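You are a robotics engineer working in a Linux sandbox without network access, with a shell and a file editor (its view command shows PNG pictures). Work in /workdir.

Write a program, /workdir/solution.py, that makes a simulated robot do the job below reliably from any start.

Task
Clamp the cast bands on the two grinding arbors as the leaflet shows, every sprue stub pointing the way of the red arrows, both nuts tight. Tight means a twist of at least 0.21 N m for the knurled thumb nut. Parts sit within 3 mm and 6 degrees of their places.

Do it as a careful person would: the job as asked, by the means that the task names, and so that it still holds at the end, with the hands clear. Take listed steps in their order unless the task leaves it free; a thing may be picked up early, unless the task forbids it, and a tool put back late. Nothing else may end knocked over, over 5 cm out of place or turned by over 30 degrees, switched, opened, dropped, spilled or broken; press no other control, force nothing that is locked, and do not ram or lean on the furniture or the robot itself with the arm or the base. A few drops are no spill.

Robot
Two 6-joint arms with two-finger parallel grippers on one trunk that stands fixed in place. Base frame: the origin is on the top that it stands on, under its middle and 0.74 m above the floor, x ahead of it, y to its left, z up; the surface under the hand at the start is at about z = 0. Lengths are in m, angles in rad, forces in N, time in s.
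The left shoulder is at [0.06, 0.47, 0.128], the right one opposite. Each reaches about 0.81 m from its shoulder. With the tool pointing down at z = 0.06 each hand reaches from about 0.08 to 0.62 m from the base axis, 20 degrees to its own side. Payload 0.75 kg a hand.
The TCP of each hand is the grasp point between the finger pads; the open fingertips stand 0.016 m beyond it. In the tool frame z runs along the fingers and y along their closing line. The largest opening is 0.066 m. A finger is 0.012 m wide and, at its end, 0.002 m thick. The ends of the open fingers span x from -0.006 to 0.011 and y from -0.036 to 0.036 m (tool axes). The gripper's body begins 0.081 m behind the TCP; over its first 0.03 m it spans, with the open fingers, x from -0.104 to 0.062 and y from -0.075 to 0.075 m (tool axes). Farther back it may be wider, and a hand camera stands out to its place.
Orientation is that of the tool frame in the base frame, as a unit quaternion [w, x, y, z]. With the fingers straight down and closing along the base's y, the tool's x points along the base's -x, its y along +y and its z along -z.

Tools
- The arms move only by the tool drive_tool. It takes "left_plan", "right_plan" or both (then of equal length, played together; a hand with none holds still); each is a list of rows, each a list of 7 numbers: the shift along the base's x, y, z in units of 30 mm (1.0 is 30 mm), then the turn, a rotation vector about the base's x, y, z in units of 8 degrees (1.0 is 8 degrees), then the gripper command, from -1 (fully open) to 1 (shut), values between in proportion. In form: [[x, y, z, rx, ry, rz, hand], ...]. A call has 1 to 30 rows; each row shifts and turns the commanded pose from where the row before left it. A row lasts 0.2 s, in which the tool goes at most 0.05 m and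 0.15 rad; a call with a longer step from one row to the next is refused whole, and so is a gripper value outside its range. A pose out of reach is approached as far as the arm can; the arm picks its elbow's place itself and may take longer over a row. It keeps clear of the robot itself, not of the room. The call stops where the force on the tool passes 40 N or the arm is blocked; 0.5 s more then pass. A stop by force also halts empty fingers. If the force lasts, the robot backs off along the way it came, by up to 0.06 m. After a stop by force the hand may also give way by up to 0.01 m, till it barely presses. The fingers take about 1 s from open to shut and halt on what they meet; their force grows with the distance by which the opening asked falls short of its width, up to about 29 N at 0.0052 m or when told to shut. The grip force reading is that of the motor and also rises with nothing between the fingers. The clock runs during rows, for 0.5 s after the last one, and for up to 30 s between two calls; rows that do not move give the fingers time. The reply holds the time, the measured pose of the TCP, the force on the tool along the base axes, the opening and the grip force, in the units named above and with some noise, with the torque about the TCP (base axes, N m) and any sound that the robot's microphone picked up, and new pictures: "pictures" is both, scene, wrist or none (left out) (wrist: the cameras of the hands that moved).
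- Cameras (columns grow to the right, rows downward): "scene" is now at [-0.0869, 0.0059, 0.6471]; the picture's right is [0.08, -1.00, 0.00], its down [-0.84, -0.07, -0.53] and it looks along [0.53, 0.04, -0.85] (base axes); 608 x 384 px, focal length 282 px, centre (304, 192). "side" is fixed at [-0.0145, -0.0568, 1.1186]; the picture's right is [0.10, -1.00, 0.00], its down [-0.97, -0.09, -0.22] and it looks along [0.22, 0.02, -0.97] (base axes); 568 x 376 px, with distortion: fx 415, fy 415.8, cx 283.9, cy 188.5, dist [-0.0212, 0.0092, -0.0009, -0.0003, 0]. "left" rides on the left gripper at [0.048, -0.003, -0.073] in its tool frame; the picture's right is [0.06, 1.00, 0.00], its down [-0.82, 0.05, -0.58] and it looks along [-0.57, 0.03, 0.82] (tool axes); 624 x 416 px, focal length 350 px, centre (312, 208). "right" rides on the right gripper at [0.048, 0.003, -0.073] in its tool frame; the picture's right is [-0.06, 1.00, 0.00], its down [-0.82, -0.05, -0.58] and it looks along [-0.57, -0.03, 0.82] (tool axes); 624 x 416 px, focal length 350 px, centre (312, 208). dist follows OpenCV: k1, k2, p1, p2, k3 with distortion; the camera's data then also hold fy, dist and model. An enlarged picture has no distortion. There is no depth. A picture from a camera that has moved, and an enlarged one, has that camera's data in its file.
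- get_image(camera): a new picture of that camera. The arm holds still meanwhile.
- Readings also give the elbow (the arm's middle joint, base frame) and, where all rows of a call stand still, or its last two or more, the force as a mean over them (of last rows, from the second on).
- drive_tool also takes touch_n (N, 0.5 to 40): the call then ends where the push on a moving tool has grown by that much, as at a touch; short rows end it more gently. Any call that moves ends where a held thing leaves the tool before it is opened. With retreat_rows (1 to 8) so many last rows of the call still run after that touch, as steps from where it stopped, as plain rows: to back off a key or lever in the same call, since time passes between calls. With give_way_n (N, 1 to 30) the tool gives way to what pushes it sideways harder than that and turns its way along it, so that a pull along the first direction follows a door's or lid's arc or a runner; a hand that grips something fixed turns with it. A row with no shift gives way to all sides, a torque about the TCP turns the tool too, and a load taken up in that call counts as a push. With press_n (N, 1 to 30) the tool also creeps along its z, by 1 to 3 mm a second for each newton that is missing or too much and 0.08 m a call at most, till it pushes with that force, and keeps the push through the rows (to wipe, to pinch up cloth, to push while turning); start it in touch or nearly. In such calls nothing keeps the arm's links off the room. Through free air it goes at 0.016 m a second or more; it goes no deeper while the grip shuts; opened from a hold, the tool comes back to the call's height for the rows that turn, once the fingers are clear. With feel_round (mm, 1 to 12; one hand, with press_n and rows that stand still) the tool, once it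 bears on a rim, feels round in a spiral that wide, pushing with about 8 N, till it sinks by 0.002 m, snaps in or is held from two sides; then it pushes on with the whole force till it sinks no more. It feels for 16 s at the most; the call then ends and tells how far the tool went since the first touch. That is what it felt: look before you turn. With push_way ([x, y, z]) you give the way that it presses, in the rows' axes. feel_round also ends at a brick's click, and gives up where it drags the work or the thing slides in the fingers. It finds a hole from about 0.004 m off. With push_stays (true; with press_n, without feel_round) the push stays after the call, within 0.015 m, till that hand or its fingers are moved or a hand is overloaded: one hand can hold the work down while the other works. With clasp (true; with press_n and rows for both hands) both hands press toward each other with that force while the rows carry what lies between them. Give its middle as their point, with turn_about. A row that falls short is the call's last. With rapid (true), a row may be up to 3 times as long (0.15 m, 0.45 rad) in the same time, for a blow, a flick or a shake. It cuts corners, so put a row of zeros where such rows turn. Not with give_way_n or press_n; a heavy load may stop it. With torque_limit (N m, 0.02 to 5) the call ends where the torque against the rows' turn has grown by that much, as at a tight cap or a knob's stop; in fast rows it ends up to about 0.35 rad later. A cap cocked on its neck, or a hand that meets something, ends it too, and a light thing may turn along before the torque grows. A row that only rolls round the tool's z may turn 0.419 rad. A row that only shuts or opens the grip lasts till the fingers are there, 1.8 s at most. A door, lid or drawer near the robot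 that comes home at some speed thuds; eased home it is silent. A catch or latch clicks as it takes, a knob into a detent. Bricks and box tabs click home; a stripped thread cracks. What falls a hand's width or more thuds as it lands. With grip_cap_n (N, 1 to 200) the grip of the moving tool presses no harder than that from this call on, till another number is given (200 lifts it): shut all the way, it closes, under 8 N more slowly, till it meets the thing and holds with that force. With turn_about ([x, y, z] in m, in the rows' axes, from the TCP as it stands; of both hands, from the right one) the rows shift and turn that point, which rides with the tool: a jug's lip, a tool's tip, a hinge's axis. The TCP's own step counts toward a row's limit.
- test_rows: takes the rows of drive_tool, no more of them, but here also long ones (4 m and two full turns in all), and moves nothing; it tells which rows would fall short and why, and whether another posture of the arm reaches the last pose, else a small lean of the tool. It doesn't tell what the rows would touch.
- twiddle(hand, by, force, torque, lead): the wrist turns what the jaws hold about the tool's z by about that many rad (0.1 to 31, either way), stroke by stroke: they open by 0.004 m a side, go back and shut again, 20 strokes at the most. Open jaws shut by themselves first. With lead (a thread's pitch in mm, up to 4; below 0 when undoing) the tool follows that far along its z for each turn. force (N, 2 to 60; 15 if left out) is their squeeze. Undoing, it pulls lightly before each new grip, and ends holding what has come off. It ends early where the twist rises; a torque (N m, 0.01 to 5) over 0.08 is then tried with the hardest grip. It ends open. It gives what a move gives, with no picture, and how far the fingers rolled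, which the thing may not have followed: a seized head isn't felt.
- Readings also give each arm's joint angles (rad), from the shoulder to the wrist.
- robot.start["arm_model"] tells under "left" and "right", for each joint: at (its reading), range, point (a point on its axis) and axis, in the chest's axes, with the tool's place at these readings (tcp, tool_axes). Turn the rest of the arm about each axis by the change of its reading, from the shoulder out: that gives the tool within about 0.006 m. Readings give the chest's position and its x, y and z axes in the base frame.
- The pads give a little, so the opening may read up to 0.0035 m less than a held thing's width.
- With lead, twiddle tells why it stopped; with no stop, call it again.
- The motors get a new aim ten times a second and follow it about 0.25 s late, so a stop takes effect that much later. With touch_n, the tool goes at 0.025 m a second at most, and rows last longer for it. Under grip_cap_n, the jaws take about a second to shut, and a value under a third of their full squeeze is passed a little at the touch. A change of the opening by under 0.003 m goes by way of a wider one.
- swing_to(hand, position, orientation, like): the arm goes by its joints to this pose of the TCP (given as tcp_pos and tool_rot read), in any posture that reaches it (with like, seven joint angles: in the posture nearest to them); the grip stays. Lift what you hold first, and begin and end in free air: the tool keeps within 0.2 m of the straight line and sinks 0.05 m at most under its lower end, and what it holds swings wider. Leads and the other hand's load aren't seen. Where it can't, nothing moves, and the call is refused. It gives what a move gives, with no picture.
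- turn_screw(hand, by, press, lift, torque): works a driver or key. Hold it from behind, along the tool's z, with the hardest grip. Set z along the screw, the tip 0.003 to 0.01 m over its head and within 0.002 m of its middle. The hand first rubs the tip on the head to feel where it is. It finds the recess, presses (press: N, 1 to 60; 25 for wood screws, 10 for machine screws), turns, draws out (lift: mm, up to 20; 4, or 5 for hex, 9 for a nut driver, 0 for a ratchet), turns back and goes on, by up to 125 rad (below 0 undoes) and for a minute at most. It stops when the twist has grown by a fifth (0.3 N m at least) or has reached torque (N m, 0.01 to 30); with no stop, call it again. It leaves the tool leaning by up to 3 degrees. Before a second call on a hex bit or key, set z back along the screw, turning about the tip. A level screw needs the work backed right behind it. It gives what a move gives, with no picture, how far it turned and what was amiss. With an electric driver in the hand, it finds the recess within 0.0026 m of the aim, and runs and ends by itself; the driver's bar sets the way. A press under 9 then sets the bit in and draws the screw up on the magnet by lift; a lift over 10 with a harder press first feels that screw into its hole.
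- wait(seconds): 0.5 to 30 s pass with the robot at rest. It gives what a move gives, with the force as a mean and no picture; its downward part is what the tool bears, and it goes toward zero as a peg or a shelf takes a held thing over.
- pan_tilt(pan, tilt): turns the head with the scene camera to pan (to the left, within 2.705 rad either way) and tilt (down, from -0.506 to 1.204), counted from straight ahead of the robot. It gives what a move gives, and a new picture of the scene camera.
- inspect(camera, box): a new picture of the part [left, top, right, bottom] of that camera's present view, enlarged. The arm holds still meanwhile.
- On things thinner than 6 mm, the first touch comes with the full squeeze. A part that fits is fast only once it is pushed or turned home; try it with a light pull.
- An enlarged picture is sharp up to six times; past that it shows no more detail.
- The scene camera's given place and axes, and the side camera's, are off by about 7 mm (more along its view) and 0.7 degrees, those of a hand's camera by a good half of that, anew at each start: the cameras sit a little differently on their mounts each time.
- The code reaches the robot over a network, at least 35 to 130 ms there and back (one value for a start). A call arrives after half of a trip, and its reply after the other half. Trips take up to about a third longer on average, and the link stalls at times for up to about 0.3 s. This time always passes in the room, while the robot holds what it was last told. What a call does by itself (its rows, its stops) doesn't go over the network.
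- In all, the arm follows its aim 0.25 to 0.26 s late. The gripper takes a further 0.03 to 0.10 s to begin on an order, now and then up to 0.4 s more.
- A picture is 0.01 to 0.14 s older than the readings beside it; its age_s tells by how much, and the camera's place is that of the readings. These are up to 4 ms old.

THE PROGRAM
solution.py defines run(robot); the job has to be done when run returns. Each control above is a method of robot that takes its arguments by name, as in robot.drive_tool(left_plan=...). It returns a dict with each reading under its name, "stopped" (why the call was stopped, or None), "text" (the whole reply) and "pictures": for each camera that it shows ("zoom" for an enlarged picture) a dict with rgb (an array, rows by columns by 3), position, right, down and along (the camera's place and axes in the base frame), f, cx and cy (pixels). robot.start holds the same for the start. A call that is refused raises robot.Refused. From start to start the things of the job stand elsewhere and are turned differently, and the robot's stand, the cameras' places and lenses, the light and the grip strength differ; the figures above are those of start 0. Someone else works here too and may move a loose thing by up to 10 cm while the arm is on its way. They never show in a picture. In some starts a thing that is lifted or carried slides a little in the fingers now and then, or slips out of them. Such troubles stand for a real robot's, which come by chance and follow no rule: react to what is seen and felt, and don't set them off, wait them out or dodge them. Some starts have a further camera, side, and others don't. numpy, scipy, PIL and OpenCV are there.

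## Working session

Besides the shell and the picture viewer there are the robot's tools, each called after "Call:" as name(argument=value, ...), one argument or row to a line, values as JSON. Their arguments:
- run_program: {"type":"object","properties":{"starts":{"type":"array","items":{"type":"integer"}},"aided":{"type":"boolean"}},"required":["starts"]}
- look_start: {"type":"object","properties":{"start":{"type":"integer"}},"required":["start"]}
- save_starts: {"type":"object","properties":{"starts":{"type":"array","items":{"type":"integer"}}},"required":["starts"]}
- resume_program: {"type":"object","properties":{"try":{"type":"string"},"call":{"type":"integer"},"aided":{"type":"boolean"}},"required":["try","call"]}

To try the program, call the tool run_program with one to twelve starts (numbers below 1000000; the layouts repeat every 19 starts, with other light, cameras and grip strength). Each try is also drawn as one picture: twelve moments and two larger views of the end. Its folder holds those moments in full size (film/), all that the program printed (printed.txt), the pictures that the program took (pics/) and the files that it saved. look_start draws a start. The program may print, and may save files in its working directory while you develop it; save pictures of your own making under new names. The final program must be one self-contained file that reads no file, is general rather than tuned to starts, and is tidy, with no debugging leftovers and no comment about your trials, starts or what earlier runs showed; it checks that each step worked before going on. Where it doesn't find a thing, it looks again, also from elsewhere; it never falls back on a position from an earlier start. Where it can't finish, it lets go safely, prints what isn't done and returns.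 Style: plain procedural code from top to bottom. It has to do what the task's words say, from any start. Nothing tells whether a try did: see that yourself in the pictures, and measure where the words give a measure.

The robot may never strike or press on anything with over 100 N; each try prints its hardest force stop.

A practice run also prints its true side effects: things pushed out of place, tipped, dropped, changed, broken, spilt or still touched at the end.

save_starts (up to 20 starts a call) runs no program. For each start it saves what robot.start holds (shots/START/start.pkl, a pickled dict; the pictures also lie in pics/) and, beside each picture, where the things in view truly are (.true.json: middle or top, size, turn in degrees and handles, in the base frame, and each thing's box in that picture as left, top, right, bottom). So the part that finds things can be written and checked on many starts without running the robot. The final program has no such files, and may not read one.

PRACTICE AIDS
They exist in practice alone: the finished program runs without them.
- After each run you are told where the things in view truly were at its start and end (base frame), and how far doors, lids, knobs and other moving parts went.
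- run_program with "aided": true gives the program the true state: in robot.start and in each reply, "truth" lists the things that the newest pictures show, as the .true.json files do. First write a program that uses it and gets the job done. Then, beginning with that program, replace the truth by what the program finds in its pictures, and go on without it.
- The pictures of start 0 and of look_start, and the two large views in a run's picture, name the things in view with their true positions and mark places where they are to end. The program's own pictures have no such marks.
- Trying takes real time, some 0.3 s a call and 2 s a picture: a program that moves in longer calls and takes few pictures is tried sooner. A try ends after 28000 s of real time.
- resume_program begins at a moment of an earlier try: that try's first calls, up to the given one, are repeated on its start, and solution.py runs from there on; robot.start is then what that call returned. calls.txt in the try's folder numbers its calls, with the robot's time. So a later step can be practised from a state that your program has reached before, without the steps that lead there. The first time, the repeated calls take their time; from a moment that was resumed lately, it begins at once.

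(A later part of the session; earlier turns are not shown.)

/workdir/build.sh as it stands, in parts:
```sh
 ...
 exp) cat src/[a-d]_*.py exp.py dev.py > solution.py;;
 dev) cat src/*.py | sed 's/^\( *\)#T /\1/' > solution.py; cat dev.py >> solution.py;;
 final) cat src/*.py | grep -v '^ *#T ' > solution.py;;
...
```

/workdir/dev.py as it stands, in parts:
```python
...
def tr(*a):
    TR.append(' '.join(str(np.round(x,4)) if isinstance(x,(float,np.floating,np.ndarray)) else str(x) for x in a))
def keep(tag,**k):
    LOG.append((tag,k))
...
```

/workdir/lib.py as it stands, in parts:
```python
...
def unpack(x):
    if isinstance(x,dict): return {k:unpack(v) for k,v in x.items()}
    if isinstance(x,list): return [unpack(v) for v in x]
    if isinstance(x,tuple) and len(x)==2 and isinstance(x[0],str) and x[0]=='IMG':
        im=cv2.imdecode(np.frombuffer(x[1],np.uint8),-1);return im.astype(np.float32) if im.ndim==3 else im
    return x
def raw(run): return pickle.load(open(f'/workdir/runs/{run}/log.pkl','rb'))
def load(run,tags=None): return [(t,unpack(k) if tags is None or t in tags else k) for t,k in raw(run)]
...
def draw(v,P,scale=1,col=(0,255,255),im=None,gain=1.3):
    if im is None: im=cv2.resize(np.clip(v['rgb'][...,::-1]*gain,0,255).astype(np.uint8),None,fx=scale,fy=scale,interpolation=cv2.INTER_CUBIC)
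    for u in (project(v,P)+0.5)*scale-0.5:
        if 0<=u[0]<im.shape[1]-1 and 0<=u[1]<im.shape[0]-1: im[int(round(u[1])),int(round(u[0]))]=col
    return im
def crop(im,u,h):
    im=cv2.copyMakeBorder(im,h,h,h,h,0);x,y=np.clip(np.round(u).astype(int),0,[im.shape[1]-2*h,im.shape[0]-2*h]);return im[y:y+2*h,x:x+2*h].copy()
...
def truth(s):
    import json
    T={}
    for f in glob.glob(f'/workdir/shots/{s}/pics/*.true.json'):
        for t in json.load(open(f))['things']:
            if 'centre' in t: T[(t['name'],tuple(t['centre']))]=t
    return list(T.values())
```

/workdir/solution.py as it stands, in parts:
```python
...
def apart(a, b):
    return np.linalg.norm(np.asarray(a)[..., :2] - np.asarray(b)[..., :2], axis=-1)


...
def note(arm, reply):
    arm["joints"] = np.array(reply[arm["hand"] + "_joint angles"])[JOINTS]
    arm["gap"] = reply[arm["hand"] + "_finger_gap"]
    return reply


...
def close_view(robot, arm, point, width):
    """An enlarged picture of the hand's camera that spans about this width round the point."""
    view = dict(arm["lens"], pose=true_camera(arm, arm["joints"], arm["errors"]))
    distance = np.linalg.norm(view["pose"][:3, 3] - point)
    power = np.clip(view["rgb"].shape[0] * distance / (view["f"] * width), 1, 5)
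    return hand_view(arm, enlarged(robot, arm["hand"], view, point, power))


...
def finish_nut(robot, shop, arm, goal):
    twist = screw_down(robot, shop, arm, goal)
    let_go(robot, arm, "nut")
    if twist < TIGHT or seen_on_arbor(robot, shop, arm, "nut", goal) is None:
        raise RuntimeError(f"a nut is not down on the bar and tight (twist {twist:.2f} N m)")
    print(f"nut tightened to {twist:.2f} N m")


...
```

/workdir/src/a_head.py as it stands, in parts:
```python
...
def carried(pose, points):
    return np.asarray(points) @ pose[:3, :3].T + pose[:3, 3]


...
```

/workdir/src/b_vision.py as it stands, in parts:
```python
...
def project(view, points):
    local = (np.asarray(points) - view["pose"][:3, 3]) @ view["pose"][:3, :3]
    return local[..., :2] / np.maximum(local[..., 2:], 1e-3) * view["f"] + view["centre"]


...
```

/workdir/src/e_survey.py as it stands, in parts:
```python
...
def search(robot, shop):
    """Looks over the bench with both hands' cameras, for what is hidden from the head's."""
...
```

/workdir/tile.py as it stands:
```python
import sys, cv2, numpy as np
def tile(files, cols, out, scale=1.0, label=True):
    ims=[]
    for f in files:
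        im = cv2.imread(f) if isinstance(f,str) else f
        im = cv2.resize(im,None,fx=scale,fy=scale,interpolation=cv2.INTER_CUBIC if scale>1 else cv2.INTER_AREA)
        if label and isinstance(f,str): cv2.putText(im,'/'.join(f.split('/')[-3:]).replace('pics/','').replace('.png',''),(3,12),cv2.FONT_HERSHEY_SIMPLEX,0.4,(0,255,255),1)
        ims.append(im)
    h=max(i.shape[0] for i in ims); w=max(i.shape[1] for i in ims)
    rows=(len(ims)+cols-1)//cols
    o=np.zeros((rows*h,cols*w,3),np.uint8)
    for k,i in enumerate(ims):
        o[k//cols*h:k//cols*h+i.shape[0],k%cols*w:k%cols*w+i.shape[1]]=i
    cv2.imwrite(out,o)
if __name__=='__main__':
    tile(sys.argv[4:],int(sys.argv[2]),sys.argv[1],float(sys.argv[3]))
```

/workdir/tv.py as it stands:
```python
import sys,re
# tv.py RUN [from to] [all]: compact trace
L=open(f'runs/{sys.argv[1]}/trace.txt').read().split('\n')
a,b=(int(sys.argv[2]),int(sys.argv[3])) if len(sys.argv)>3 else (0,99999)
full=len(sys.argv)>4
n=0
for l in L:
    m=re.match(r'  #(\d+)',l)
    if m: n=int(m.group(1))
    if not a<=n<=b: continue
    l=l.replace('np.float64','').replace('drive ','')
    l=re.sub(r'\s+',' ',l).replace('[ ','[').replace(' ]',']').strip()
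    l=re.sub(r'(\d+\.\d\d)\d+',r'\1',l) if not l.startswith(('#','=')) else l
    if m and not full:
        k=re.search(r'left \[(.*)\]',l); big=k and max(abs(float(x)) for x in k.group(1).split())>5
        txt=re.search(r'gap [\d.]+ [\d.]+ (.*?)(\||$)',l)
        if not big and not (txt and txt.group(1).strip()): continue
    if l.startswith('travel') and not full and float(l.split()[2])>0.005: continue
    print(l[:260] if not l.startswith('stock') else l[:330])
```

```bash
cd /workdir && python3 tv.py 016_start1 470 640 all | cut -c1-200 | head -190; cat runs/016_start1/printed.txt | tail -30
```

```text
#470 651.8 r F [7.3, 15.7, 0.7] T 0.12 gap 0.0388 0.1 | to [259.4 -1.7 87. -57.4] left [0.1 0.9 0.6 -0.2]
#471 652.5 r F [5.5, 11.6, -0.1] T 0.12 gap 0.0388 0.1
#472 653.4 r F [4.0, 8.4, -2.1] T 0.14 gap 0.0388 0.2
#473 654.1 r F [6.4, 14.5, -0.1] T 0.14 gap 0.0388 0.0
#474 655.5 r F [5.1, 12.5, -0.7] T 0.21 gap 0.0265 33.3
#475 656.2 r F [0.9, -0.5, -1.9] T 0.57 gap 0.0266 33.1
wring 0.14 [0. 0.43]
#476 657.6 r F [0.8, 1.0, -3.5] T 0.11 gap 0.0385 0.0
#477 658.8 r F [0.2, -0.9, -5.0] T 0.04 gap 0.0385 0.0 | to [259.1 -4.6 118. -65.2] left [0.6 2.6 0.5 -0.]
travel 1 0.01
#478 661.5 r F [6.1, 16.6, 1.3] T -0.14 gap 0.0385 0.1 | to [229.4 -1.8 118. 0.2] left [-0. 1.5 2.8 -0.3]
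placed [-0.8 0.4 -0.5 -0.3 0.3 0.] sup 0.90 tint 0.89 stub 1
===== nut left [0.362 0.128 0.] attempt 0
travel 1 0.01
#480 665.4 r F [7.5, 2.2, 2.1] T -0.1 gap 0.0385 0.0 | to [330. -430. 170. 0.] left [-0.8 2.6 0.1 -0.1]
#481 666.2 swing r F [-6.6, -2.8, -4.3] T 0.16 gap 0.0385 0.2
travel 2 0.01
#482 669.0 l F [-8.9, 7.9, -2.7] T 0.11 gap 0.0381 0.1 | to [349.2 156.6 118. -50.] left [2.6 -0.3 1.1 0.5]
#483 670.1 l F [-8.1, 9.7, -3.1] T -0.1 gap 0.0381 0.0 | to [362. 128. 118. -50.] left [-0.9 -1.9 1.1 -0.2]
locate nut [369.25 128.65 -3.73] lvl 0 score 0.70 sup 0.61 [(0.75), (0.58)]
free [160. -40. 0.] 0.05
plan [-150. -60.] 0.00 0.00 0.02
travel 1 0.01
#487 674.3 l F [-6.8, 5.2, -1.4] T 0.11 gap 0.0381 0.1 | to [369. 128.9 118. -150.] left [-1.8 0.8 0.2 0.2]
#488 675.9 l F [0.8, -2.0, 3.5] T 0.01 gap 0.0381 0.0 | to [369. 128.9 42. -150.] left [-0.9 0.6 -0.9 0.2]
locate nut [369.14 128.44 -5.42] lvl 0 score 0.61 sup 0.73 [(0.81), (0.49)]
#490 677.5 l F [0.7, -1.3, 3.1] T -0.06 gap 0.0381 0.0 | to [370.1 129.1 15.5 -150.] left [-0.6 0.7 -0.5 -0.2]
#491 679.1 l F [0.6, -0.8, 2.9] T 0.09 gap 0.0381 0.1 | to [370.1 129.1 4. -150.] left [0.4 -0.4 0. 0.4]
#492 680.6 l F [-2.4, 2.1, 4.1] T -0.05 gap 0.0258 33.2
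#493 682.2 l F [2.1, -1.2, -5.5] T 0.05 gap 0.0258 32.9 | to [369.9 130.3 20. -150.5] left [-0.7 -0.3 3.4 -0.4]
#494 684.2 l F [0.3, 0.9, -5.5] T 0.06 gap 0.0258 33.2 | to [370.6 130.6 118. -150.1] left [-0.2 -1. 2.4 -0.1]
travel 2 0.01
#495 687.6 l F [0.8, -3.5, -2.1] T -0.14 gap 0.0258 33.3 | to [169.6 16. 118. -60.] left [0.4 -3.3 1. 0.3]
#496 688.9 l F [-3.5, 16.0, -4.7] T -0.1 gap 0.0258 33.5 | to [160.1 -40.2 118. -60.] left [1.3 -0.9 0. -0.4]
#497 690.7 l F [0.4, -1.5, 2.9] T 0.12 gap 0.0258 33.2 | to [160.1 -40.2 26.5 -60.] left [1.3 1.7 -1.3 0.]
#498 692.6 l F [-0.5, -0.6, 2.2] T 0.05 gap 0.0258 33.3 | to [160.1 -40.2 7.5 -60.] left [-1.3 0.6 -0.9 -0.1]
#499 694.0 l F [-3.1, 7.5, 0.5] T 0.06 gap 0.0388 0.1
#500 696.1 l F [-0.5, -0.3, -5.1] T -0.05 gap 0.0388 0.1 | to [160.9 -38.7 118. -59.9] left [-0.7 0.7 3.2 -0.1]
===== nut right [0.1613 -0.0406 0.] attempt 1
travel 1 0.01
#501 700.2 l F [8.2, -2.4, 1.7] T 0.16 gap 0.0388 0.0 | to [330. 430. 170. 0.] left [-1.2 -0.2 -3.5 0.]
#502 701.0 swing l F [0.7, 0.8, 4.4] T -0.01 gap 0.0388 0.1
travel 1 0.01
#503 704.8 r F [-2.2, -12.1, -2.3] T 0.1 gap 0.0385 0.1 | to [161.3 -40.6 118. 0.] left [2.2 1.5 -2.1 -0.1]
locate nut [163.07 -41.55 -2.06] lvl 0 score 0.75 sup 0.68 [(0.87), (0.41)]
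plan [-59.47 0.] 0.01 0.01 0.03
travel 1 0.01
#507 707.7 r F [-2.2, -5.8, 0.2] T 0.11 gap 0.0385 0.1 | to [163.1 -41.6 118. -59.5] left [2.6 -0.9 0. 0.1]
#508 709.3 r F [-0.6, 1.2, 3.3] T -0.09 gap 0.0385 0.1 | to [163.1 -41.6 42. -59.5] left [2.1 -3.6 -2.2 0.1]
locate nut [161.92 -38.98 2.01] lvl 0 score 0.61 sup 0.53 [(0.68), (0.43)]
#510 710.9 r F [0.7, 2.2, 3.9] T 0.0 gap 0.0385 0.0 | to [161.9 -39. 20. -59.5] left [-0.6 -1.6 -1.6 0.1]
#511 712.5 r F [-0.6, 1.9, 2.9] T -0.09 gap 0.0385 0.0 | to [161.9 -39. 8.5 -59.5] left [-1.2 -0.2 0.1 0.1]
#512 713.8 r F [-0.7, 0.3, 4.5] T -0.06 gap 0.0259 33.3
#513 715.4 r F [0.9, 1.7, -6.8] T -0.07 gap 0.0259 33.1 | to [162.5 -39.4 23.9 -59.7] left [0.5 2.2 3.7 -0.1]
#514 717.1 r F [-0.6, -0.6, -6.5] T -0.01 gap 0.0259 33.0 | to [162. -41.6 118. -59.6] left [0.2 2.6 5. -0.2]
travel 1 0.01
#515 719.7 r F [4.6, 11.8, 0.0] T -0.14 gap 0.0259 32.7 | to [224.6 -85.8 118. 0.] left [1.2 -0.3 2.1 0.4]
held [-1.29 0.19 26.39] change [-1.7 0.2 3.7 -0.2 -2.1 -0.] [(0.56), (0.66)]
#517 721.1 r F [-5.5, -10.9, -3.3] T -0.14 gap 0.0259 32.7 | to [258.4 -85.9 118.6 0.] left [-0.4 0.6 0.4 0.]
#518 722.3 r F [0.2, 0.1, 3.0] T -0.06 gap 0.0259 32.8 | to [258.4 -85.9 112.6 0.] left [-0.5 -0.6 -1.3 -0.]
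#519 723.5 r F [1.6, 3.4, 2.7] T -0.07 gap 0.0259 33.2 | to [258.4 -85.9 108.6 0.] left [-0.2 0. 1.1 -0.]
#520 724.8 r F [0.9, 2.9, 3.7] T -0.08 gap 0.0259 32.9 | to [258.4 -85.9 101.6 0.] left [0.4 -0.6 -1.5 -0.2]
#521 726.0 r F [0.4, 2.6, 3.6] T 0.09 gap 0.0259 33.6 | to [258.4 -85.9 98.1 0.] left [0.9 -0.7 -1.5 -0.1]
#522 726.9 r F [0.5, 1.7, 3.5] T 0.07 gap 0.0259 32.9 | to [258.4 -85.9 98.1 0.] left [0.7 -1.1 -1.5 -0.1]
span -1.74 4.01
#523 728.9 r F [3.4, 6.4, 3.2] T 0.13 gap 0.0259 32.7
stroke [259.62 -82.85 98.91 -99.51] 0.27
#524 730.2 r F [-0.7, 0.5, 1.9] T 0.08 gap 0.0386 0.2
#525 733.6 r F [-2.6, -3.1, 1.1] T -0.14 gap 0.0386 0.0
#526 735.2 r F [-0.6, -1.0, 3.1] T -0.06 gap 0.0386 0.1 | to [259.6 -85.7 87. 228.8] left [-0.9 0.2 -1.3 -0.4]
#527 736.7 r F [-3.0, -4.1, 1.4] T -0.11 gap 0.0259 33.1
#528 742.8 r F [0.9, 1.2, 5.6] T 0.13 gap 0.0258 33.0
stroke [260.02 -85.12 87.14 -99.29] 1.18
#529 744.1 r F [0.6, 2.8, 3.7] T 0.07 gap 0.0393 0.0
#530 747.5 r F [-3.7, -8.0, -0.9] T -0.09 gap 0.0393 0.1
#531 748.6 r F [-4.1, -8.8, -1.5] T -0.03 gap 0.0393 0.1 | to [259.6 -85.7 87. 229.1] left [0.4 -0.2 0.9 -0.6]
#532 750.0 r F [-5.9, -10.4, 0.5] T -0.06 gap 0.0263 32.9
#533 756.9 r F [-0.4, -4.4, 2.8] T 0.08 gap 0.026 33.1
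stroke [259.75 -84.55 86.91 -99.45] 2.10
#534 758.3 r F [0.4, -0.2, 1.7] T 0.05 gap 0.0389 0.0
#535 761.6 r F [-1.1, -0.5, 1.0] T -0.12 gap 0.0389 0.2
#536 762.6 r F [4.4, 11.4, -0.8] T -0.1 gap 0.0389 0.0 | to [259.6 -85.7 87. 229.] left [0.6 -0.8 0.6 -0.9]
#537 763.5 r F [2.4, 6.6, -1.2] T 0.08 gap 0.0389 0.0 | to [259.6 -85.7 87. 229.] left [0.4 0.8 0.7 0.1]
#538 764.9 r F [0.1, 2.8, 0.0] T 0.03 gap 0.0265 33.1
#539 768.4 r F [4.7, 9.5, -0.3] T 0.14 gap 0.026 32.7
stroke [259.97 -86.11 86.91 -99.43] 3.01
#540 769.8 r F [2.2, 7.4, -0.2] T 0.07 gap 0.038 0.0
#541 773.1 r F [1.7, 2.3, -1.6] T -0.05 gap 0.038 0.1
#542 774.2 r F [-4.5, -9.5, -1.6] T -0.08 gap 0.038 0.0 | to [259.6 -85.7 87. 228.9] left [0.4 -0.3 -1. -0.6]
#543 775.7 r F [-5.8, -9.6, 0.4] T -0.11 gap 0.0262 33.5
#544 781.7 r F [-0.6, -2.6, 3.1] T 0.14 gap 0.0261 32.8
stroke [259.97 -84.56 87.79 -99.21] 3.92
#545 783.0 r F [-0.3, -0.6, 1.3] T 0.13 gap 0.0384 0.0
#546 786.4 r F [-0.3, -0.3, 0.4] T -0.08 gap 0.0384 0.0
#547 787.3 r F [6.1, 10.5, -2.0] T -0.06 gap 0.0384 0.1 | to [259.6 -85.7 87. 229.2] left [0.7 -0.5 1.2 -0.4]
#548 788.7 r F [4.0, 9.4, 0.8] T -0.01 gap 0.0268 32.8
#549 793.8 r F [3.8, 8.7, -0.7] T 0.13 gap 0.0268 32.8
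stroke [259.33 -85.42 86.00 -99.03] 4.84
#550 795.2 r F [1.9, 2.3, -1.7] T 0.09 gap 0.0387 0.0
#551 798.5 r F [-0.2, 1.6, -3.3] T -0.04 gap 0.0387 0.0
#552 799.5 r F [-4.4, -9.9, -0.4] T -0.12 gap 0.0387 0.1 | to [259.6 -85.7 87. 229.3] left [0.1 0.2 0.3 -0.7]
#553 800.8 r F [-4.3, -9.4, 0.4] T 0.08 gap 0.0266 33.0
#554 804.5 r F [-0.4, 0.5, 3.6] T 0.13 gap 0.0266 32.7
stroke [260.12 -84.80 86.05 -99.40] 5.75
#555 806.0 r F [0.3, -0.3, 1.5] T 0.13 gap 0.0379 0.0
#556 809.3 r F [-0.2, 0.3, 1.5] T -0.11 gap 0.0379 0.2
#557 810.3 r F [5.0, 11.6, -0.7] T -0.1 gap 0.0379 0.1 | to [259.6 -85.7 87. 229.1] left [0.7 -0.4 0.9 -0.5]
#558 811.6 r F [3.8, 8.2, -0.8] T 0.0 gap 0.0269 33.0
#559 817.6 r F [2.9, 5.8, -0.2] T 0.11 gap 0.0269 33.1
stroke [258.86 -86.36 85.43 -99.32] 6.67
#560 818.9 r F [3.3, 6.5, -0.6] T 0.07 gap 0.0386 0.1
#561 822.3 r F [2.0, 3.2, -1.4] T -0.12 gap 0.0386 0.0
#562 823.2 r F [-4.6, -10.6, -1.8] T -0.09 gap 0.0386 0.1 | to [259.6 -85.7 87. 228.8] left [0.1 0.7 0.9 -0.9]
#563 824.2 r F [2.3, 3.1, -3.1] T 0.14 gap 0.0386 0.0 | to [259.6 -85.7 87. 228.8] left [0.1 -0.7 0.3 -0.4]
#564 825.7 r F [-0.1, -1.1, 0.4] T 0.13 gap 0.026 33.7
#565 829.3 r F [4.1, 5.9, 0.4] T 0.03 gap 0.0262 32.7
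stroke [259.95 -84.59 87.56 -99.84] 7.58
#566 830.6 r F [4.0, 4.9, -1.8] T 0.1 gap 0.038 0.1
#567 834.0 r F [1.4, 2.6, -3.2] T -0.1 gap 0.038 0.2
#568 834.9 r F [0.3, 1.5, 3.3] T -0.09 gap 0.038 0.1 | to [259.6 -85.7 87. 229.1] left [-0.1 -0.2 0.4 -0.2]
#569 836.3 r F [-1.1, 0.2, 4.2] T -0.07 gap 0.0256 33.1
#570 841.8 r F [-1.6, -1.7, 4.0] T 0.15 gap 0.0256 33.0
stroke [260.37 -85.34 86.70 -99.15] 8.49
#571 843.2 r F [1.5, 1.1, 3.8] T 0.1 gap 0.0389 0.1
#572 846.6 r F [-0.7, 0.5, 1.2] T -0.07 gap 0.0389 0.1
#573 847.8 r F [-4.4, -8.8, -2.5] T -0.09 gap 0.0389 0.1 | to [259.6 -85.7 87. 229.2] left [1.3 0.7 2.9 -0.5]
#574 848.9 r F [0.5, 0.5, -3.2] T 0.1 gap 0.0389 0.0 | to [259.6 -85.7 87. 229.2] left [-0.3 -0.6 -0.1 0.1]
#575 850.3 r F [0.8, 1.5, -0.4] T 0.1 gap 0.0263 33.1
#576 853.8 r F [0.0, -0.1, -0.9] T 0.1 gap 0.0263 33.1
stroke [259.38 -85.33 88.31 -99.55] 9.40
#577 855.2 r F [-0.1, -1.6, -3.5] T 0.11 gap 0.0382 0.1
#578 858.5 r F [1.1, 4.0, -1.0] T -0.07 gap 0.0382 0.1
#579 859.7 r F [4.9, 8.7, 1.0] T 0.02 gap 0.0382 0.2 | to [259.6 -85.7 87. 228.6] left [-0.8 -1.2 -1. -0.7]
#580 861.2 r F [4.3, 8.5, -0.3] T -0.09 gap 0.0266 33.1
#581 867.2 r F [1.5, 3.6, 0.5] T 0.11 gap 0.0266 32.8
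stroke [259.62 -84.80 88.65 -98.76] 10.32
#582 868.5 r F [3.7, 6.5, -0.6] T 0.15 gap 0.0386 0.0
#583 871.9 r F [0.9, 2.3, 0.6] T -0.11 gap 0.0386 0.0
#584 873.2 r F [1.3, 3.4, -1.2] T -0.04 gap 0.0267 33.0
#585 878.0 r F [0.9, -0.1, 0.1] T 0.12 gap 0.0267 33.0
stroke [259.58 -85.84 87.97 -98.42] 11.23
#586 879.3 r F [2.4, 6.4, 1.2] T 0.02 gap 0.0386 0.2
#587 882.7 r F [0.9, 0.9, 0.5] T -0.13 gap 0.0386 0.2
#588 884.2 r F [-1.1, -4.4, -0.7] T -0.07 gap 0.0269 32.1
#589 891.0 r F [1.9, 1.5, 1.8] T 0.14 gap 0.0269 32.8
stroke [259.57 -85.34 87.97 -98.34] 12.13
#590 892.3 r F [-2.1, -4.8, -0.7] T 0.07 gap 0.0388 0.0
#591 895.7 r F [1.4, 2.8, 1.0] T -0.12 gap 0.0388 0.1
#592 896.8 r F [0.0, -1.0, -6.1] T -0.1 gap 0.0388 0.1 | to [259.3 -84.5 118. 229.1] left [0.2 0.4 2.3 -0.4]
Traceback (most recent call last):
File "solution.py", line 1322, in run
assemble(robot, shop)
~~~~~~~~^^^^^^^^^^^^^
File "solution.py", line 1313, in assemble
fit_one(robot, shop, kind, shop["plate"] @ level(arbor + [0, 0, z], np.pi / 2 if kind == "bar" else np.pi))
~~~~~~~^^^^^^^^^^^^^^^^^^^^^^^^^^^^^^^^^^^^^^^^^^^^^^^^^^^^^^^^^^^^^^^^^^^^^^^^^^^^^^^^^^^^^^^^^^^^^^^^^^^^
File "solution.py", line 1300, in fit_one
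elif mount(robot, shop, arm, kind, held, goal, yaws[1]):
~~~~~^^^^^^^^^^^^^^^^^^^^^^^^^^^^^^^^^^^^^^^^^^^^^
File "solution.py", line 1256, in mount
finish_nut(robot, shop, arm, goal)
~~~~~~~~~~^^^^^^^^^^^^^^^^^^^^^^^^
File "solution.py", line 1223, in finish_nut
raise RuntimeError(f"a nut is not down on the bar and tight (twist {twist:.2f} N m)")
RuntimeError: a nut is not down on the bar and tight (twist 0.00 N m)

travel 1 0.01
#593 903.5 r F [7.5, 1.6, 1.4] T 0.1 gap 0.0388 0.1
#594 904.8 r F [7.2, 1.8, 1.8] T 0.17 gap 0.0388 0.1 | to [330. -430. 170. 0.] left [-1. 2.5 0.4 -0.3]
#595 905.6 swing r F [-3.1, -1.7, -4.6] T 0.11 gap 0.0388 0.1
cpu 19.08

nut tightened to 0.43 N m
Stopped: a nut is not down on the bar and tight (twist 0.00 N m). Not done: nut.
```

```bash
cd /workdir && cat > mkexp.py <<'E'
# mkexp.py RUN index : builds solution.py from src + exp.py with the saved state embedded
import sys,pickle,base64,zlib,re,glob
from lib import raw,unpack
import numpy as np
S=[k for t,k in raw(sys.argv[1]) if t=='state'];print([k['n'] for k in S])
st=unpack(S[int(sys.argv[2])])
for a in st['shop']['arms']+[st['arm']]: a['lens']=dict(a['lens'],rgb=np.zeros(a['lens']['rgb'].shape[:2],bool))
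print('state at call',st['n'])
src=''.join(open(f).read() for f in sorted(glob.glob('src/*.py')));src=re.sub(r'(?m)^( *)#T ',r'\1',src)
src+='\nimport pickle,base64,zlib\nSTATE=pickle.loads(zlib.decompress(base64.b64decode(%r)))\n'%base64.b64encode(zlib.compress(pickle.dumps(st)))
open('solution.py','w').write(src+open('exp.py').read()+open('dev.py').read())
E
cat > exp.py <<'E'
def run(robot):
    shop,goal=STATE['shop'],STATE['goal'];arm=[a for a in shop['arms'] if a['hand']==STATE['arm']['hand']][0]
    note(arm,robot.start)
    global set_opening
    so=set_opening
    def set_opening(robot,arm,o):
        so(robot,arm,o)
        r=robot.get_image(camera=arm['hand']);t=[t for t in r['truth'] if 'nut' in t['name'] and t['centre'][2]>0.05 and apart(t['centre'],goal[:3,3])<0.02]
        tr('truth',t)
        keep('nutview',view=close_view(robot,arm,np.r_[goal[:2,3],0.095],0.05))
    finish_nut(robot,shop,arm,goal)
E
python3 mkexp.py 016_start1 -1; ls runs/016_start1 runs/016_start1/film; tail -3 runs/016_start1/calls.txt | cut -c1-200; sed -n 520,524p runs/016_start1/calls.txt | cut -c1-200
```

```text
[421, 464, 522]
state at call 522
runs/016_start1:
calls.txt
film
film.png
log.pkl
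pics
printed.txt
solution.py
trace.txt

runs/016_start1/film:
00_0s.png
01_37s.png
02_70s.png
03_104s.png
04_154s.png
05_221s.png
06_311s.png
07_431s.png
08_586s.png
09_689s.png
10_806s.png
11_906s.png
593 903.5 s drive_tool
594 904.8 s drive_tool
595 905.6 s swing_to
520 724.8 s drive_tool
521 726.0 s drive_tool
522 726.9 s drive_tool
523 728.9 s drive_tool
524 730.2 s drive_tool
```

Call:
resume_program(
  try="016_start1",
  call=522,
  aided=true,
)

```text
start 1: the program ran to its end; ended at 899 s after 137 calls; force stops 0; side effects: none; picture: runs/017_start1/film.png
truly, at the start (base frame, m): cast rose gold band middle [0.128, 0.192, 0.024], turned -17.0 degrees; blue spacer middle [0.156, 0.146, 0.024], turned -170.0 degrees; cast rose gold band middle [0.185, 0.102, 0.024], turned 137.0 degrees; small clamp collar middle [0.176, 0.225, 0.028], turned 8.0 degrees; cast yellow gold band middle [0.208, 0.181, 0.024], turned 61.0 degrees; black spacer middle [0.237, 0.133, 0.024], turned -146.0 degrees; cast yellow gold band middle [0.312, -0.19, 0.024], turned 58.0 degrees; black spacer middle [0.29, -0.242, 0.024], turned 5.0 degrees; cast yellow gold band middle [0.268, -0.294, 0.024], turned -148.0 degrees; blue spacer middle [0.367, -0.214, 0.024], turned -71.0 degrees; cast rose gold band middle [0.345, -0.267, 0.024], turned -124.0 degrees; large clamp collar middle [0.325, -0.316, 0.028], turned 83.0 degrees; orange bridge bar middle [0.385, -0.035, 0.018], turned -99.0 degrees; knurled thumb nut middle [0.357, 0.168, 0.008], turned 74.0 degrees; knurled thumb nut middle [0.058, -0.237, 0.008], turned -17.0 degrees; right ring board middle [0.318, -0.254, 0.012], turned -112.0 degrees
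truly, at the end (base frame, m): cast rose gold band middle [0.266, 0.007, 0.041], turned 180.0 degrees; blue spacer middle [0.268, -0.077, 0.048], turned -159.0 degrees; cast rose gold band middle [0.266, 0.007, 0.054], turned -180.0 degrees; small clamp collar middle [0.268, 0.007, 0.064], turned 2.0 degrees; cast yellow gold band middle [0.266, -0.077, 0.029], turned 180.0 degrees; black spacer middle [0.268, 0.007, 0.048], turned -145.0 degrees; cast yellow gold band middle [0.266, -0.077, 0.054], turned 180.0 degrees; black spacer middle [0.268, 0.007, 0.035], turned 4.0 degrees; cast yellow gold band middle [0.266, -0.077, 0.041], turned -180.0 degrees; blue spacer middle [0.268, -0.077, 0.035], turned -72.0 degrees; cast rose gold band middle [0.266, 0.007, 0.029], turned 180.0 degrees; large clamp collar middle [0.268, -0.077, 0.064], turned 82.0 degrees; orange bridge bar middle [0.267, -0.036, 0.075], turned -90.0 degrees; knurled thumb nut middle [0.268, -0.077, 0.087], turned 80.0 degrees; knurled thumb nut middle [0.268, 0.007, 0.087], turned -165.0 degrees; wooden rest middle [0.385, -0.035, 0.007], turned -99.0 degrees
Traceback (most recent call last):
  File "solution.py", line 1379, in run
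    try: _run(Rec(robot))
         ~~~~^^^^^^^^^^^^
  File "solution.py", line 1343, in run
    finish_nut(robot,shop,arm,goal)
    ~~~~~~~~~~^^^^^^^^^^^^^^^^^^^^^
  File "solution.py", line 1223, in finish_nut
    raise RuntimeError(f"a nut is not down on the bar and tight (twist {twist:.2f} N m)")
RuntimeError: a nut is not down on the bar and tight (twist 0.00 N m)
```

```bash
cd /workdir && grep -E "^truth|^stroke" runs/017_start1/trace.txt | sed -E "s/'box.*//; s/'name': 'knurled thumb nut', //" | cut -c1-200 | head -50; rm -f v/*.png; python3 - <<'E'
from lib import *
L=[k for t,k in load('017_start1') if t=='nutview']
ims=[draw(k['view'],np.zeros((0,3)),0.5,gain=1.5)[:,40:-40] for k in L[:20]]
tile(ims,5,'v/a.png')
E
```

```text
truth [{'centre': [0.269, -0.077, 0.1], 'size': [0.028, 0.027, 0.016], 'yaw': 147.0, 'tilt': 180, 'foot_top_z': [0.092, 0.108]}]
stroke [ 259.5829  -83.056    98.3199 -100.0963] 0.2784
truth [{'centre': [0.267, -0.077, 0.087], 'size': [0.028, 0.027, 0.016], 'yaw': 43.0, 'tilt': 180, 'foot_top_z': [0.079, 0.095]}]
truth [{'centre': [0.268, -0.077, 0.087], 'size': [0.028, 0.027, 0.016], 'yaw': 44.0, 'tilt': 180, 'foot_top_z': [0.079, 0.095]}]
stroke [260.3813 -83.7665  87.2196 -99.3269] 1.1909
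truth [{'centre': [0.268, -0.077, 0.087], 'size': [0.028, 0.027, 0.016], 'yaw': 77.0, 'tilt': 180, 'foot_top_z': [0.079, 0.095]}]
truth [{'centre': [0.268, -0.078, 0.087], 'size': [0.028, 0.027, 0.016], 'yaw': 75.0, 'tilt': 180, 'foot_top_z': [0.079, 0.095]}]
stroke [259.3053 -86.5247  86.8884 -99.7007] 2.1052
truth [{'centre': [0.268, -0.077, 0.087], 'size': [0.028, 0.027, 0.016], 'yaw': 107.0, 'tilt': 180, 'foot_top_z': [0.079, 0.095]}]
truth [{'centre': [0.268, -0.077, 0.087], 'size': [0.028, 0.027, 0.016], 'yaw': 107.0, 'tilt': 180, 'foot_top_z': [0.079, 0.095]}]
stroke [259.4074 -86.2003  85.8058 -98.8286] 3.018
truth [{'centre': [0.269, -0.077, 0.087], 'size': [0.028, 0.027, 0.016], 'yaw': 138.0, 'tilt': 180, 'foot_top_z': [0.079, 0.095]}]
truth [{'centre': [0.268, -0.078, 0.087], 'size': [0.028, 0.027, 0.016], 'yaw': 136.0, 'tilt': 180, 'foot_top_z': [0.079, 0.095]}]
stroke [259.6485 -87.7795  87.201  -99.5858] 3.9326
truth [{'centre': [0.269, -0.077, 0.087], 'size': [0.028, 0.027, 0.016], 'yaw': 167.0, 'tilt': 180, 'foot_top_z': [0.079, 0.095]}]
truth [{'centre': [0.268, -0.077, 0.087], 'size': [0.028, 0.027, 0.016], 'yaw': 166.0, 'tilt': 180, 'foot_top_z': [0.079, 0.095]}]
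stroke [259.7083 -85.6092  85.6208 -99.5162] 4.8456
truth [{'centre': [0.268, -0.076, 0.087], 'size': [0.028, 0.027, 0.016], 'yaw': -163.0, 'tilt': 180, 'foot_top_z': [0.079, 0.095]}]
truth [{'centre': [0.268, -0.077, 0.087], 'size': [0.028, 0.027, 0.016], 'yaw': -163.0, 'tilt': 180, 'foot_top_z': [0.079, 0.095]}]
stroke [259.8416 -85.8021  90.3406 -99.2131] 5.7595
truth [{'centre': [0.268, -0.077, 0.087], 'size': [0.028, 0.027, 0.016], 'yaw': -134.0, 'tilt': 180, 'foot_top_z': [0.079, 0.095]}]
truth [{'centre': [0.268, -0.078, 0.088], 'size': [0.028, 0.027, 0.016], 'yaw': -137.0, 'tilt': 180, 'foot_top_z': [0.079, 0.096]}]
stroke [260.3307 -83.412   88.7048 -99.229 ] 6.6717
truth [{'centre': [0.268, -0.077, 0.087], 'size': [0.028, 0.027, 0.016], 'yaw': -104.0, 'tilt': 180, 'foot_top_z': [0.079, 0.095]}]
truth [{'centre': [0.269, -0.077, 0.087], 'size': [0.028, 0.027, 0.016], 'yaw': -104.0, 'tilt': 180, 'foot_top_z': [0.079, 0.095]}]
stroke [259.7395 -85.68    85.5642 -99.4723] 7.5854
truth [{'centre': [0.269, -0.077, 0.087], 'size': [0.028, 0.027, 0.016], 'yaw': -72.0, 'tilt': 180, 'foot_top_z': [0.079, 0.095]}]
truth [{'centre': [0.268, -0.076, 0.087], 'size': [0.028, 0.027, 0.016], 'yaw': -72.0, 'tilt': 180, 'foot_top_z': [0.079, 0.095]}]
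stroke [259.6335 -85.238   88.7071 -99.7288] 8.5004
truth [{'centre': [0.268, -0.077, 0.087], 'size': [0.028, 0.027, 0.016], 'yaw': -41.0, 'tilt': 180, 'foot_top_z': [0.079, 0.095]}]
truth [{'centre': [0.269, -0.077, 0.087], 'size': [0.028, 0.027, 0.016], 'yaw': -41.0, 'tilt': 180, 'foot_top_z': [0.079, 0.095]}]
stroke [259.3604 -86.4191  87.1968 -99.4146] 9.4152
truth [{'centre': [0.269, -0.077, 0.087], 'size': [0.028, 0.027, 0.016], 'yaw': -11.0, 'tilt': 180, 'foot_top_z': [0.079, 0.095]}]
truth [{'centre': [0.268, -0.077, 0.087], 'size': [0.028, 0.027, 0.016], 'yaw': -11.0, 'tilt': 180, 'foot_top_z': [0.079, 0.095]}]
stroke [259.9449 -85.1461  88.1092 -98.8863] 10.3271
truth [{'centre': [0.268, -0.077, 0.087], 'size': [0.028, 0.027, 0.016], 'yaw': 20.0, 'tilt': 180, 'foot_top_z': [0.079, 0.095]}]
truth [{'centre': [0.269, -0.077, 0.087], 'size': [0.028, 0.027, 0.016], 'yaw': 19.0, 'tilt': 180, 'foot_top_z': [0.079, 0.095]}]
stroke [259.7152 -83.7833  88.1325 -99.7575] 11.2394
truth [{'centre': [0.269, -0.077, 0.087], 'size': [0.028, 0.027, 0.016], 'yaw': 48.0, 'tilt': 180, 'foot_top_z': [0.079, 0.095]}]
truth [{'centre': [0.268, -0.077, 0.087], 'size': [0.028, 0.027, 0.016], 'yaw': 48.0, 'tilt': 180, 'foot_top_z': [0.079, 0.095]}]
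stroke [259.1383 -85.7553  86.6519 -99.4576] 12.1494
truth [{'centre': [0.268, -0.077, 0.087], 'size': [0.028, 0.027, 0.016], 'yaw': 80.0, 'tilt': 180, 'foot_top_z': [0.079, 0.095]}]
truth [{'centre': [0.268, -0.077, 0.087], 'size': [0.028, 0.027, 0.016], 'yaw': 80.0, 'tilt': 180, 'foot_top_z': [0.079, 0.095]}]
```

View /workdir/v/a.png

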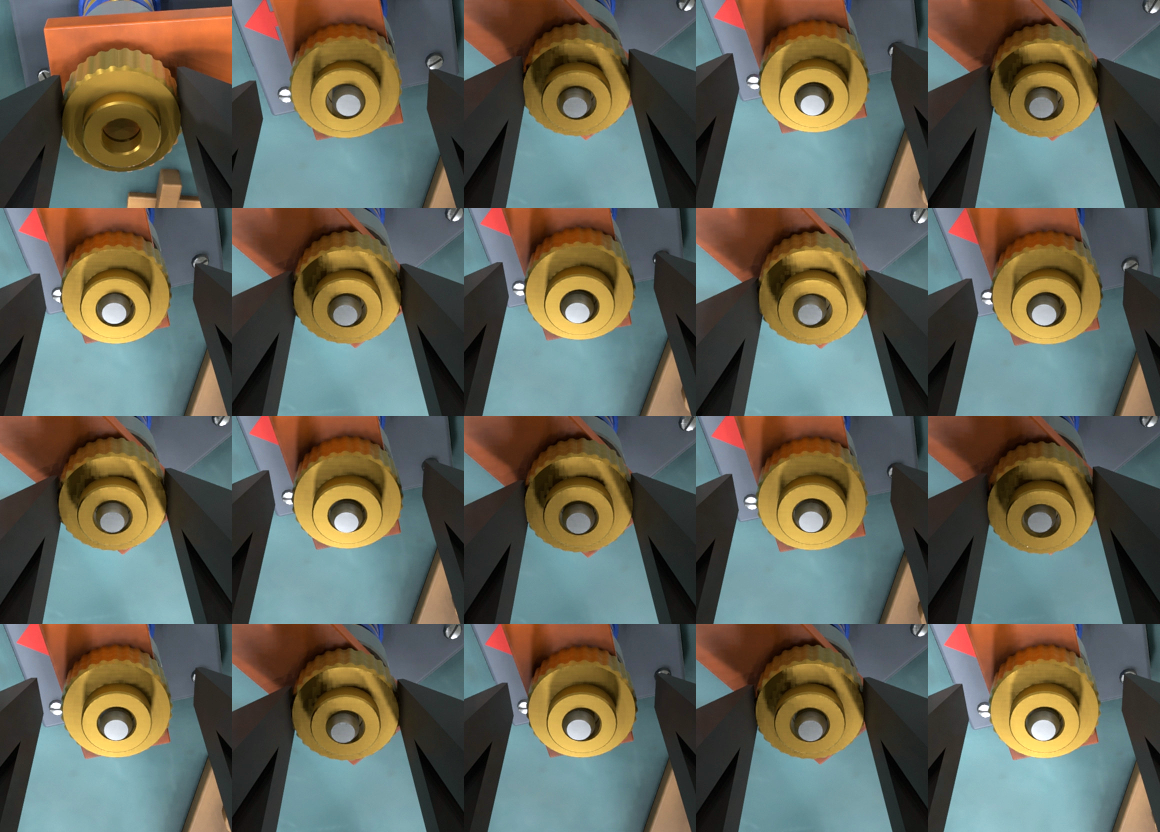

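```bash
cd /workdir && python3 tv.py 016_start1 380 425 | cut -c1-250 | head -60; python3 - <<'E'
from lib import *
for s in range(19):
    T=truth(s);print(s,[(t['name'],t.get('tilt')) for t in T if t.get('tilt')],[ (t['centre']) for t in T if 'nut' in t['name']])
E
```

```text
locate nut [349.03 159.40 0.01] lvl 0 score 0.76 sup 0.88 [(1.12), (0.54)]
#391 521.5 l F [1.2, -0.8, 0.0] T -0.03 gap 0.0 26.0 stopped in row 6 (left hand): the held thing left the tool; the commanded pose is now the measured one | to [347.5 161.5 118. 39.4] left [0.6 0. 0.3 -0.]
stock nut(49,-247)0.75 nut(362,128)0.58
===== nut right [0.049 -0.247 0.] attempt 1
locate nut [51.67 -246.98 1.82] lvl 0 score 0.74 sup 0.82 [(1.02), (0.89)]
plan [-20. 0.] 0.01 0.01 0.03
locate nut [51.74 -247.33 1.04] lvl 0 score 0.72 sup 0.85 [(1.05), (0.63)]
held [1.11 -0.04 22.33] change [0.5 -0. -0.5 -0.1 0.3 0.] [(0.74), (0.7)]
span -1.74 4.01
stroke [258.81 -1.08 92.76 -99.42] 0.27
0 [] [[0.326, 0.052, 0.008], [0.133, -0.158, 0.008]]
1 [] [[0.357, 0.168, 0.008], [0.058, -0.237, 0.008]]
2 [] [[0.323, -0.141, 0.008], [0.399, -0.11, 0.008]]
3 [] [[0.284, 0.175, 0.008], [0.087, -0.256, 0.008]]
4 [] [[0.278, -0.16, 0.008], [0.425, -0.229, 0.008]]
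5 [] [[0.083, 0.136, 0.008], [0.151, -0.013, 0.008]]
6 [] [[0.173, 0.272, 0.008], [0.322, -0.206, 0.008]]
7 [] [[0.322, -0.036, 0.008], [0.368, 0.08, 0.008]]
8 [] [[0.171, 0.304, 0.008], [0.028, -0.102, 0.008]]
9 [] [[0.252, 0.124, 0.008], [0.228, 0.048, 0.008]]
10 [] [[0.142, 0.234, 0.008], [0.348, -0.169, 0.008]]
11 [] [[0.145, -0.012, 0.008], [0.15, -0.163, 0.008]]
12 [] [[0.28, -0.177, 0.008], [0.094, -0.035, 0.008]]
13 [] [[0.422, -0.183, 0.008], [0.37, -0.302, 0.008]]
14 [] [[0.062, 0.128, 0.008], [0.316, -0.257, 0.008]]
15 [] [[0.319, -0.073, 0.008], [0.273, -0.191, 0.008]]
16 [] [[0.244, 0.284, 0.008], [0.244, -0.1, 0.008]]
17 [] [[0.409, 0.135, 0.008], [0.201, -0.345, 0.008]]
18 [] [[-0.049, 0.227, 0.008], [0.233, 0.229, 0.008]]
```

```bash
cd /workdir && python3 tv.py 016_start16 | tail -42 | cut -c1-250
```

```text
stroke [162.36 4.29 85.26 -88.96] 3.90
stroke [162.04 2.90 86.15 -88.96] 4.80
stroke [162.57 3.33 85.06 -89.51] 5.72
#458 681.0 r F [0.5, 8.9, 0.6] T 0.1 gap 0.0167 32.3 stopped in row 15 (right hand): the torque grew by the amount asked; the commanded pose is now the measured one
stroke [154.98 14.18 89.06 -59.85] 6.55
#461 687.3 r F [-2.5, -4.2, 1.7] T -0.11 gap 0.0388 1.2 | to [163. 2.6 87. 239.1] left [-1.2 7.5 4.2 -0.4]
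RESYNC [22.38 3.54 -21.69 -37.16 -5.84 36.80]
wring 0.09 [0. 0.54]
placed [-0.5 -0.1 -1. 0.1 -0.1 0.] sup 0.95 tint 0.89 stub 1
===== nut left [0.242 0.282 0.] attempt 0
locate nut [248.21 277.13 4.04] lvl 0 score 0.79 sup 1.0 [(1.16), (0.67)]
free [64. -80. 0.] 0.04
plan [69.99 50.] 0.01 0.01 0.01
locate nut [248.51 276.10 5.22] lvl 0 score 0.75 sup 0.60 [(0.72), (0.69)]
RESYNC [0.25 11.45 -22.54 2.34 13.98 -2.59]
===== nut right [0.0637 -0.0813 0.] attempt 1
locate nut [64.73 -82.91 1.14] lvl 0 score 0.78 sup 0.89 [(1.11), (0.65)]
plan [-39.52 0.] 0.01 0.02 0.03
locate nut [64.25 -83.20 0.31] lvl 0 score 0.78 sup 0.87 [(1.1), (0.48)]
#511 763.6 r F [-0.4, -1.9, 1.3] T 0.04 gap 0.0001 24.6 stopped in row 6 (right hand): the held thing left the tool; the commanded pose is now the measured one | to [63.8 -81.2 118. -39.3] left [-0.8 -1.2 0.6 0.]
stock nut(74,-68)0.27
===== nut right [0.074 -0.068 0.] attempt 2
locate nut [75.27 -66.94 -0.39] lvl 0 score 0.34 sup 0.29 [(0.39), (0.34)]
locate nut [74.80 -69.97 11.47] lvl 0.01 score 0.33 sup 0.23 [(0.32), (0.33)]
stock
stock
stock
Traceback (most recent call last):
File "solution.py", line 1322, in run
assemble(robot, shop)
~~~~~~~~^^^^^^^^^^^^^
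File "solution.py", line 1313, in assemble
fit_one(robot, shop, kind, shop["plate"] @ level(arbor + [0, 0, z], np.pi / 2 if kind == "bar" else np.pi))
~~~~~~~^^^^^^^^^^^^^^^^^^^^^^^^^^^^^^^^^^^^^^^^^^^^^^^^^^^^^^^^^^^^^^^^^^^^^^^^^^^^^^^^^^^^^^^^^^^^^^^^^^^^
File "solution.py", line 1276, in fit_one
pose = next_part(robot, shop, kind)
File "solution.py", line 1270, in next_part
raise RuntimeError(f"no {kind} was found")
RuntimeError: no nut was found

cpu 21.14
```

```bash
cd /workdir && for r in runs/014_start* runs/016_start*; do echo == $r; awk '/^=====/{k=$0} /left the tool|thud|crack/{print k; print substr($0,1,230)} /^held/{print k " " $0}' $r/trace.txt | sed -E 's/ +/ /g' | python3 -c "
import sys,re
for l in sys.stdin:
    l=l.strip()
    m=re.search(r'change \[(.*?)\]',l)
    if m:
        v=[abs(float(x)) for x in m.group(1).split()]
        if max(v[:3])>2.5 or max(v[3:])>4: print(re.sub(r'\[ ?[-0-9. ]*\] attempt','att',l.replace('np.float64',''))[:200])
    else: print(l[:200])
"; done; grep -h "#391 " -B6 runs/016_start1/trace.txt | cut -c1-220;  grep -h "#511 " -B3 runs/016_start16/trace.txt | cut -c1-220
```

```text
== runs/014_start0
== runs/014_start1
== runs/014_start3
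===== yellow band right att 0 held [ 4.2223 -0.0143 15.4586] change [ 0.7 -0. -0.8 0.1 0.2 -5.5] [(0.99), (0.99)]
== runs/016_start1
===== yellow band right att 1 held [ 3.1236 -0.0286 18.3133] change [-0.8 -0. 0.8 0.1 -0.7 15.5] [(0.97), (0.97)]
===== rose band left att 0 held [ 2.7541 0.1938 16.4898] change [ -0.4 0.2 -0.1 0.1 0.2 -19.5] [(0.97), (0.96)]
===== nut left [0.347 0.161 0. ] attempt 0
#391 521.5 drive l F [1.2, -0.8, 0.0] T -0.03 gap 0.0 26.0 stopped in row 6 (left hand): the held thing left the tool; the commanded pose is now the measured one | to [347.5 161.5 118. 39.4] left [ 0.
===== nut right att 1 held [-1.291 0.1986 26.3987] change [-1.7 0.2 3.7 -0.2 -2.1 -0. ] [(0.56), (0.66)]
== runs/016_start12
===== rose band left att 0 held [ 5.0273 0.0854 13.8419] change [ 2.4 0.1 -3.6 -0. 0.2 -1. ] [(0.84), (0.93)]
===== small collar left att 0 held [ 4.2842 0.1043 17.2432] change [ 1. 0.1 -4.6 -0. 0.2 0. ] [(0.55), (0.94)]
== runs/016_start16
===== rose band left att 0 held [ 3.6016 0.2748 18.319 ] change [ 0.9 0.3 0.4 -0. 0.2 -11.5] [(0.93), (0.93)]
===== nut right [ 0.0637 -0.0813 0. ] attempt 1
#511 763.6 drive r F [-0.4, -1.9, 1.3] T 0.04 gap 0.0001 24.6 stopped in row 6 (right hand): the held thing left the tool; the commanded pose is now the measured one | to [ 63.8 -81.2 118. -39.3] left
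== runs/016_start18
===== rose band right att 0 held [ 3.9834 -0.0032 14.9613] change [ 0.4 -0. -1.9 0.3 -0.4 -21.5] [(0.94), (0.96)]
===== large collar right att 0 held [ 4.4048 0.0547 18.3968] change [ 1.1 0.1 -3.5 -0.4 0. 0. ] [(0.99), (0.99)]
===== bar left [0.226 0.064 0.014] attempt 0
#354 499.1 drive l F [0.1, -2.3, 0.9] T -0.01 gap 0.0 26.5 stopped in row 4 (left hand): the held thing left the tool; the commanded pose is now the measured one | to [120.4 20.8 112.1 -89.9] left [ 0
== runs/016_start4
===== rose band left att 0 held [ 5.1878 0.0515 14.0342] change [ 2.5 0.1 -2.4 -0. -9.1 -1. ] [(0.63), (0.94)]
== runs/016_start8
locate nut [349.0344 159.4072   0.0105] lvl 0 score 0.7636 sup 0.8864 [np.float64(1.12), np.float64(0.54)]
  #386 514.0 drive l F [1.5, 0.0, 2.8] T 0.1 gap 0.0385 0.0  | to [349.  159.4  18.   40. ] left [-0.1 -0.4 -0.1 -0.1]
  #387 515.3 drive l F [1.1, -0.8, 3.0] T 0.12 gap 0.0385 0.2  | to [349.  159.4   6.5  40. ] left [-0.8  0.2 -1.2 -0. ]
  #388 516.3 drive l F [1.6, -0.3, 3.6] T 0.07 gap 0.0385 0.0  | to [349.  159.4   6.5  40. ] left [-0.2 -0.4 -0.2 -0. ]
  #389 517.8 drive l F [4.4, -2.2, 4.9] T 0.12 gap 0.0256 33.2 
  #390 519.4 drive l F [0.2, 0.1, -6.8] T 0.12 gap 0.0256 33.1  | to [348.9 160.2  21.4  40. ] left [ 1.3 -1.3  2.5  0.6]
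  #391 521.5 drive l F [1.2, -0.8, 0.0] T -0.03 gap 0.0 26.0 stopped in row 6 (left hand): the held thing left the tool; the commanded pose is now the measured one | to [347.5 161.5 118.   39.4] left [ 0.6  0.   0.3 -0. 
  #508 758.5 drive r F [-0.8, 1.5, 4.6] T -0.14 gap 0.0382 0.1  | to [ 64.3 -83.2   6.8 -39.5] left [ 0.5 -1.2  0.7  0. ]
  #509 760.0 drive r F [-1.0, 2.3, 6.4] T -0.11 gap 0.0262 33.0 
  #510 761.6 drive r F [-1.5, -1.2, -7.3] T -0.07 gap 0.0262 33.1  | to [ 63.8 -82.5  21.7 -39.4] left [-0.  -1.3  0.6 -0.1]
  #511 763.6 drive r F [-0.4, -1.9, 1.3] T 0.04 gap 0.0001 24.6 stopped in row 6 (right hand): the held thing left the tool; the commanded pose is now the measured one | to [ 63.8 -81.2 118.  -39.3] left [-0.8 -1.2  0.6 
```

```bash
cd /workdir && rm -f v/*.png; python3 - <<'E'
from lib import *
ims=[]
for run in ('016_start1','016_start16'):
    for i,(t,k) in enumerate(raw(run)):
        if t in('locate','held') and k['kind']=='nut':
            v=unpack(k['view']);T=k['T'];u=project(v,carried(T,[0,0,.008]));s=v['f']/np.linalg.norm(v['pose'][:3,3]-T[:3,3])
            im=draw(v,np.zeros((0,3)),1,gain=1.5);h=int(s*0.021);im=cv2.resize(crop(im,u,h),(230,230),interpolation=cv2.INTER_CUBIC)
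            cv2.putText(im,f"{run[9:]} {i} {t} {s/1000:.1f}",(3,12),0,0.45,(255,255,255),1);ims.append(im)
tile(ims,6,'v/a.png')
E
```

```text
(no output)
```

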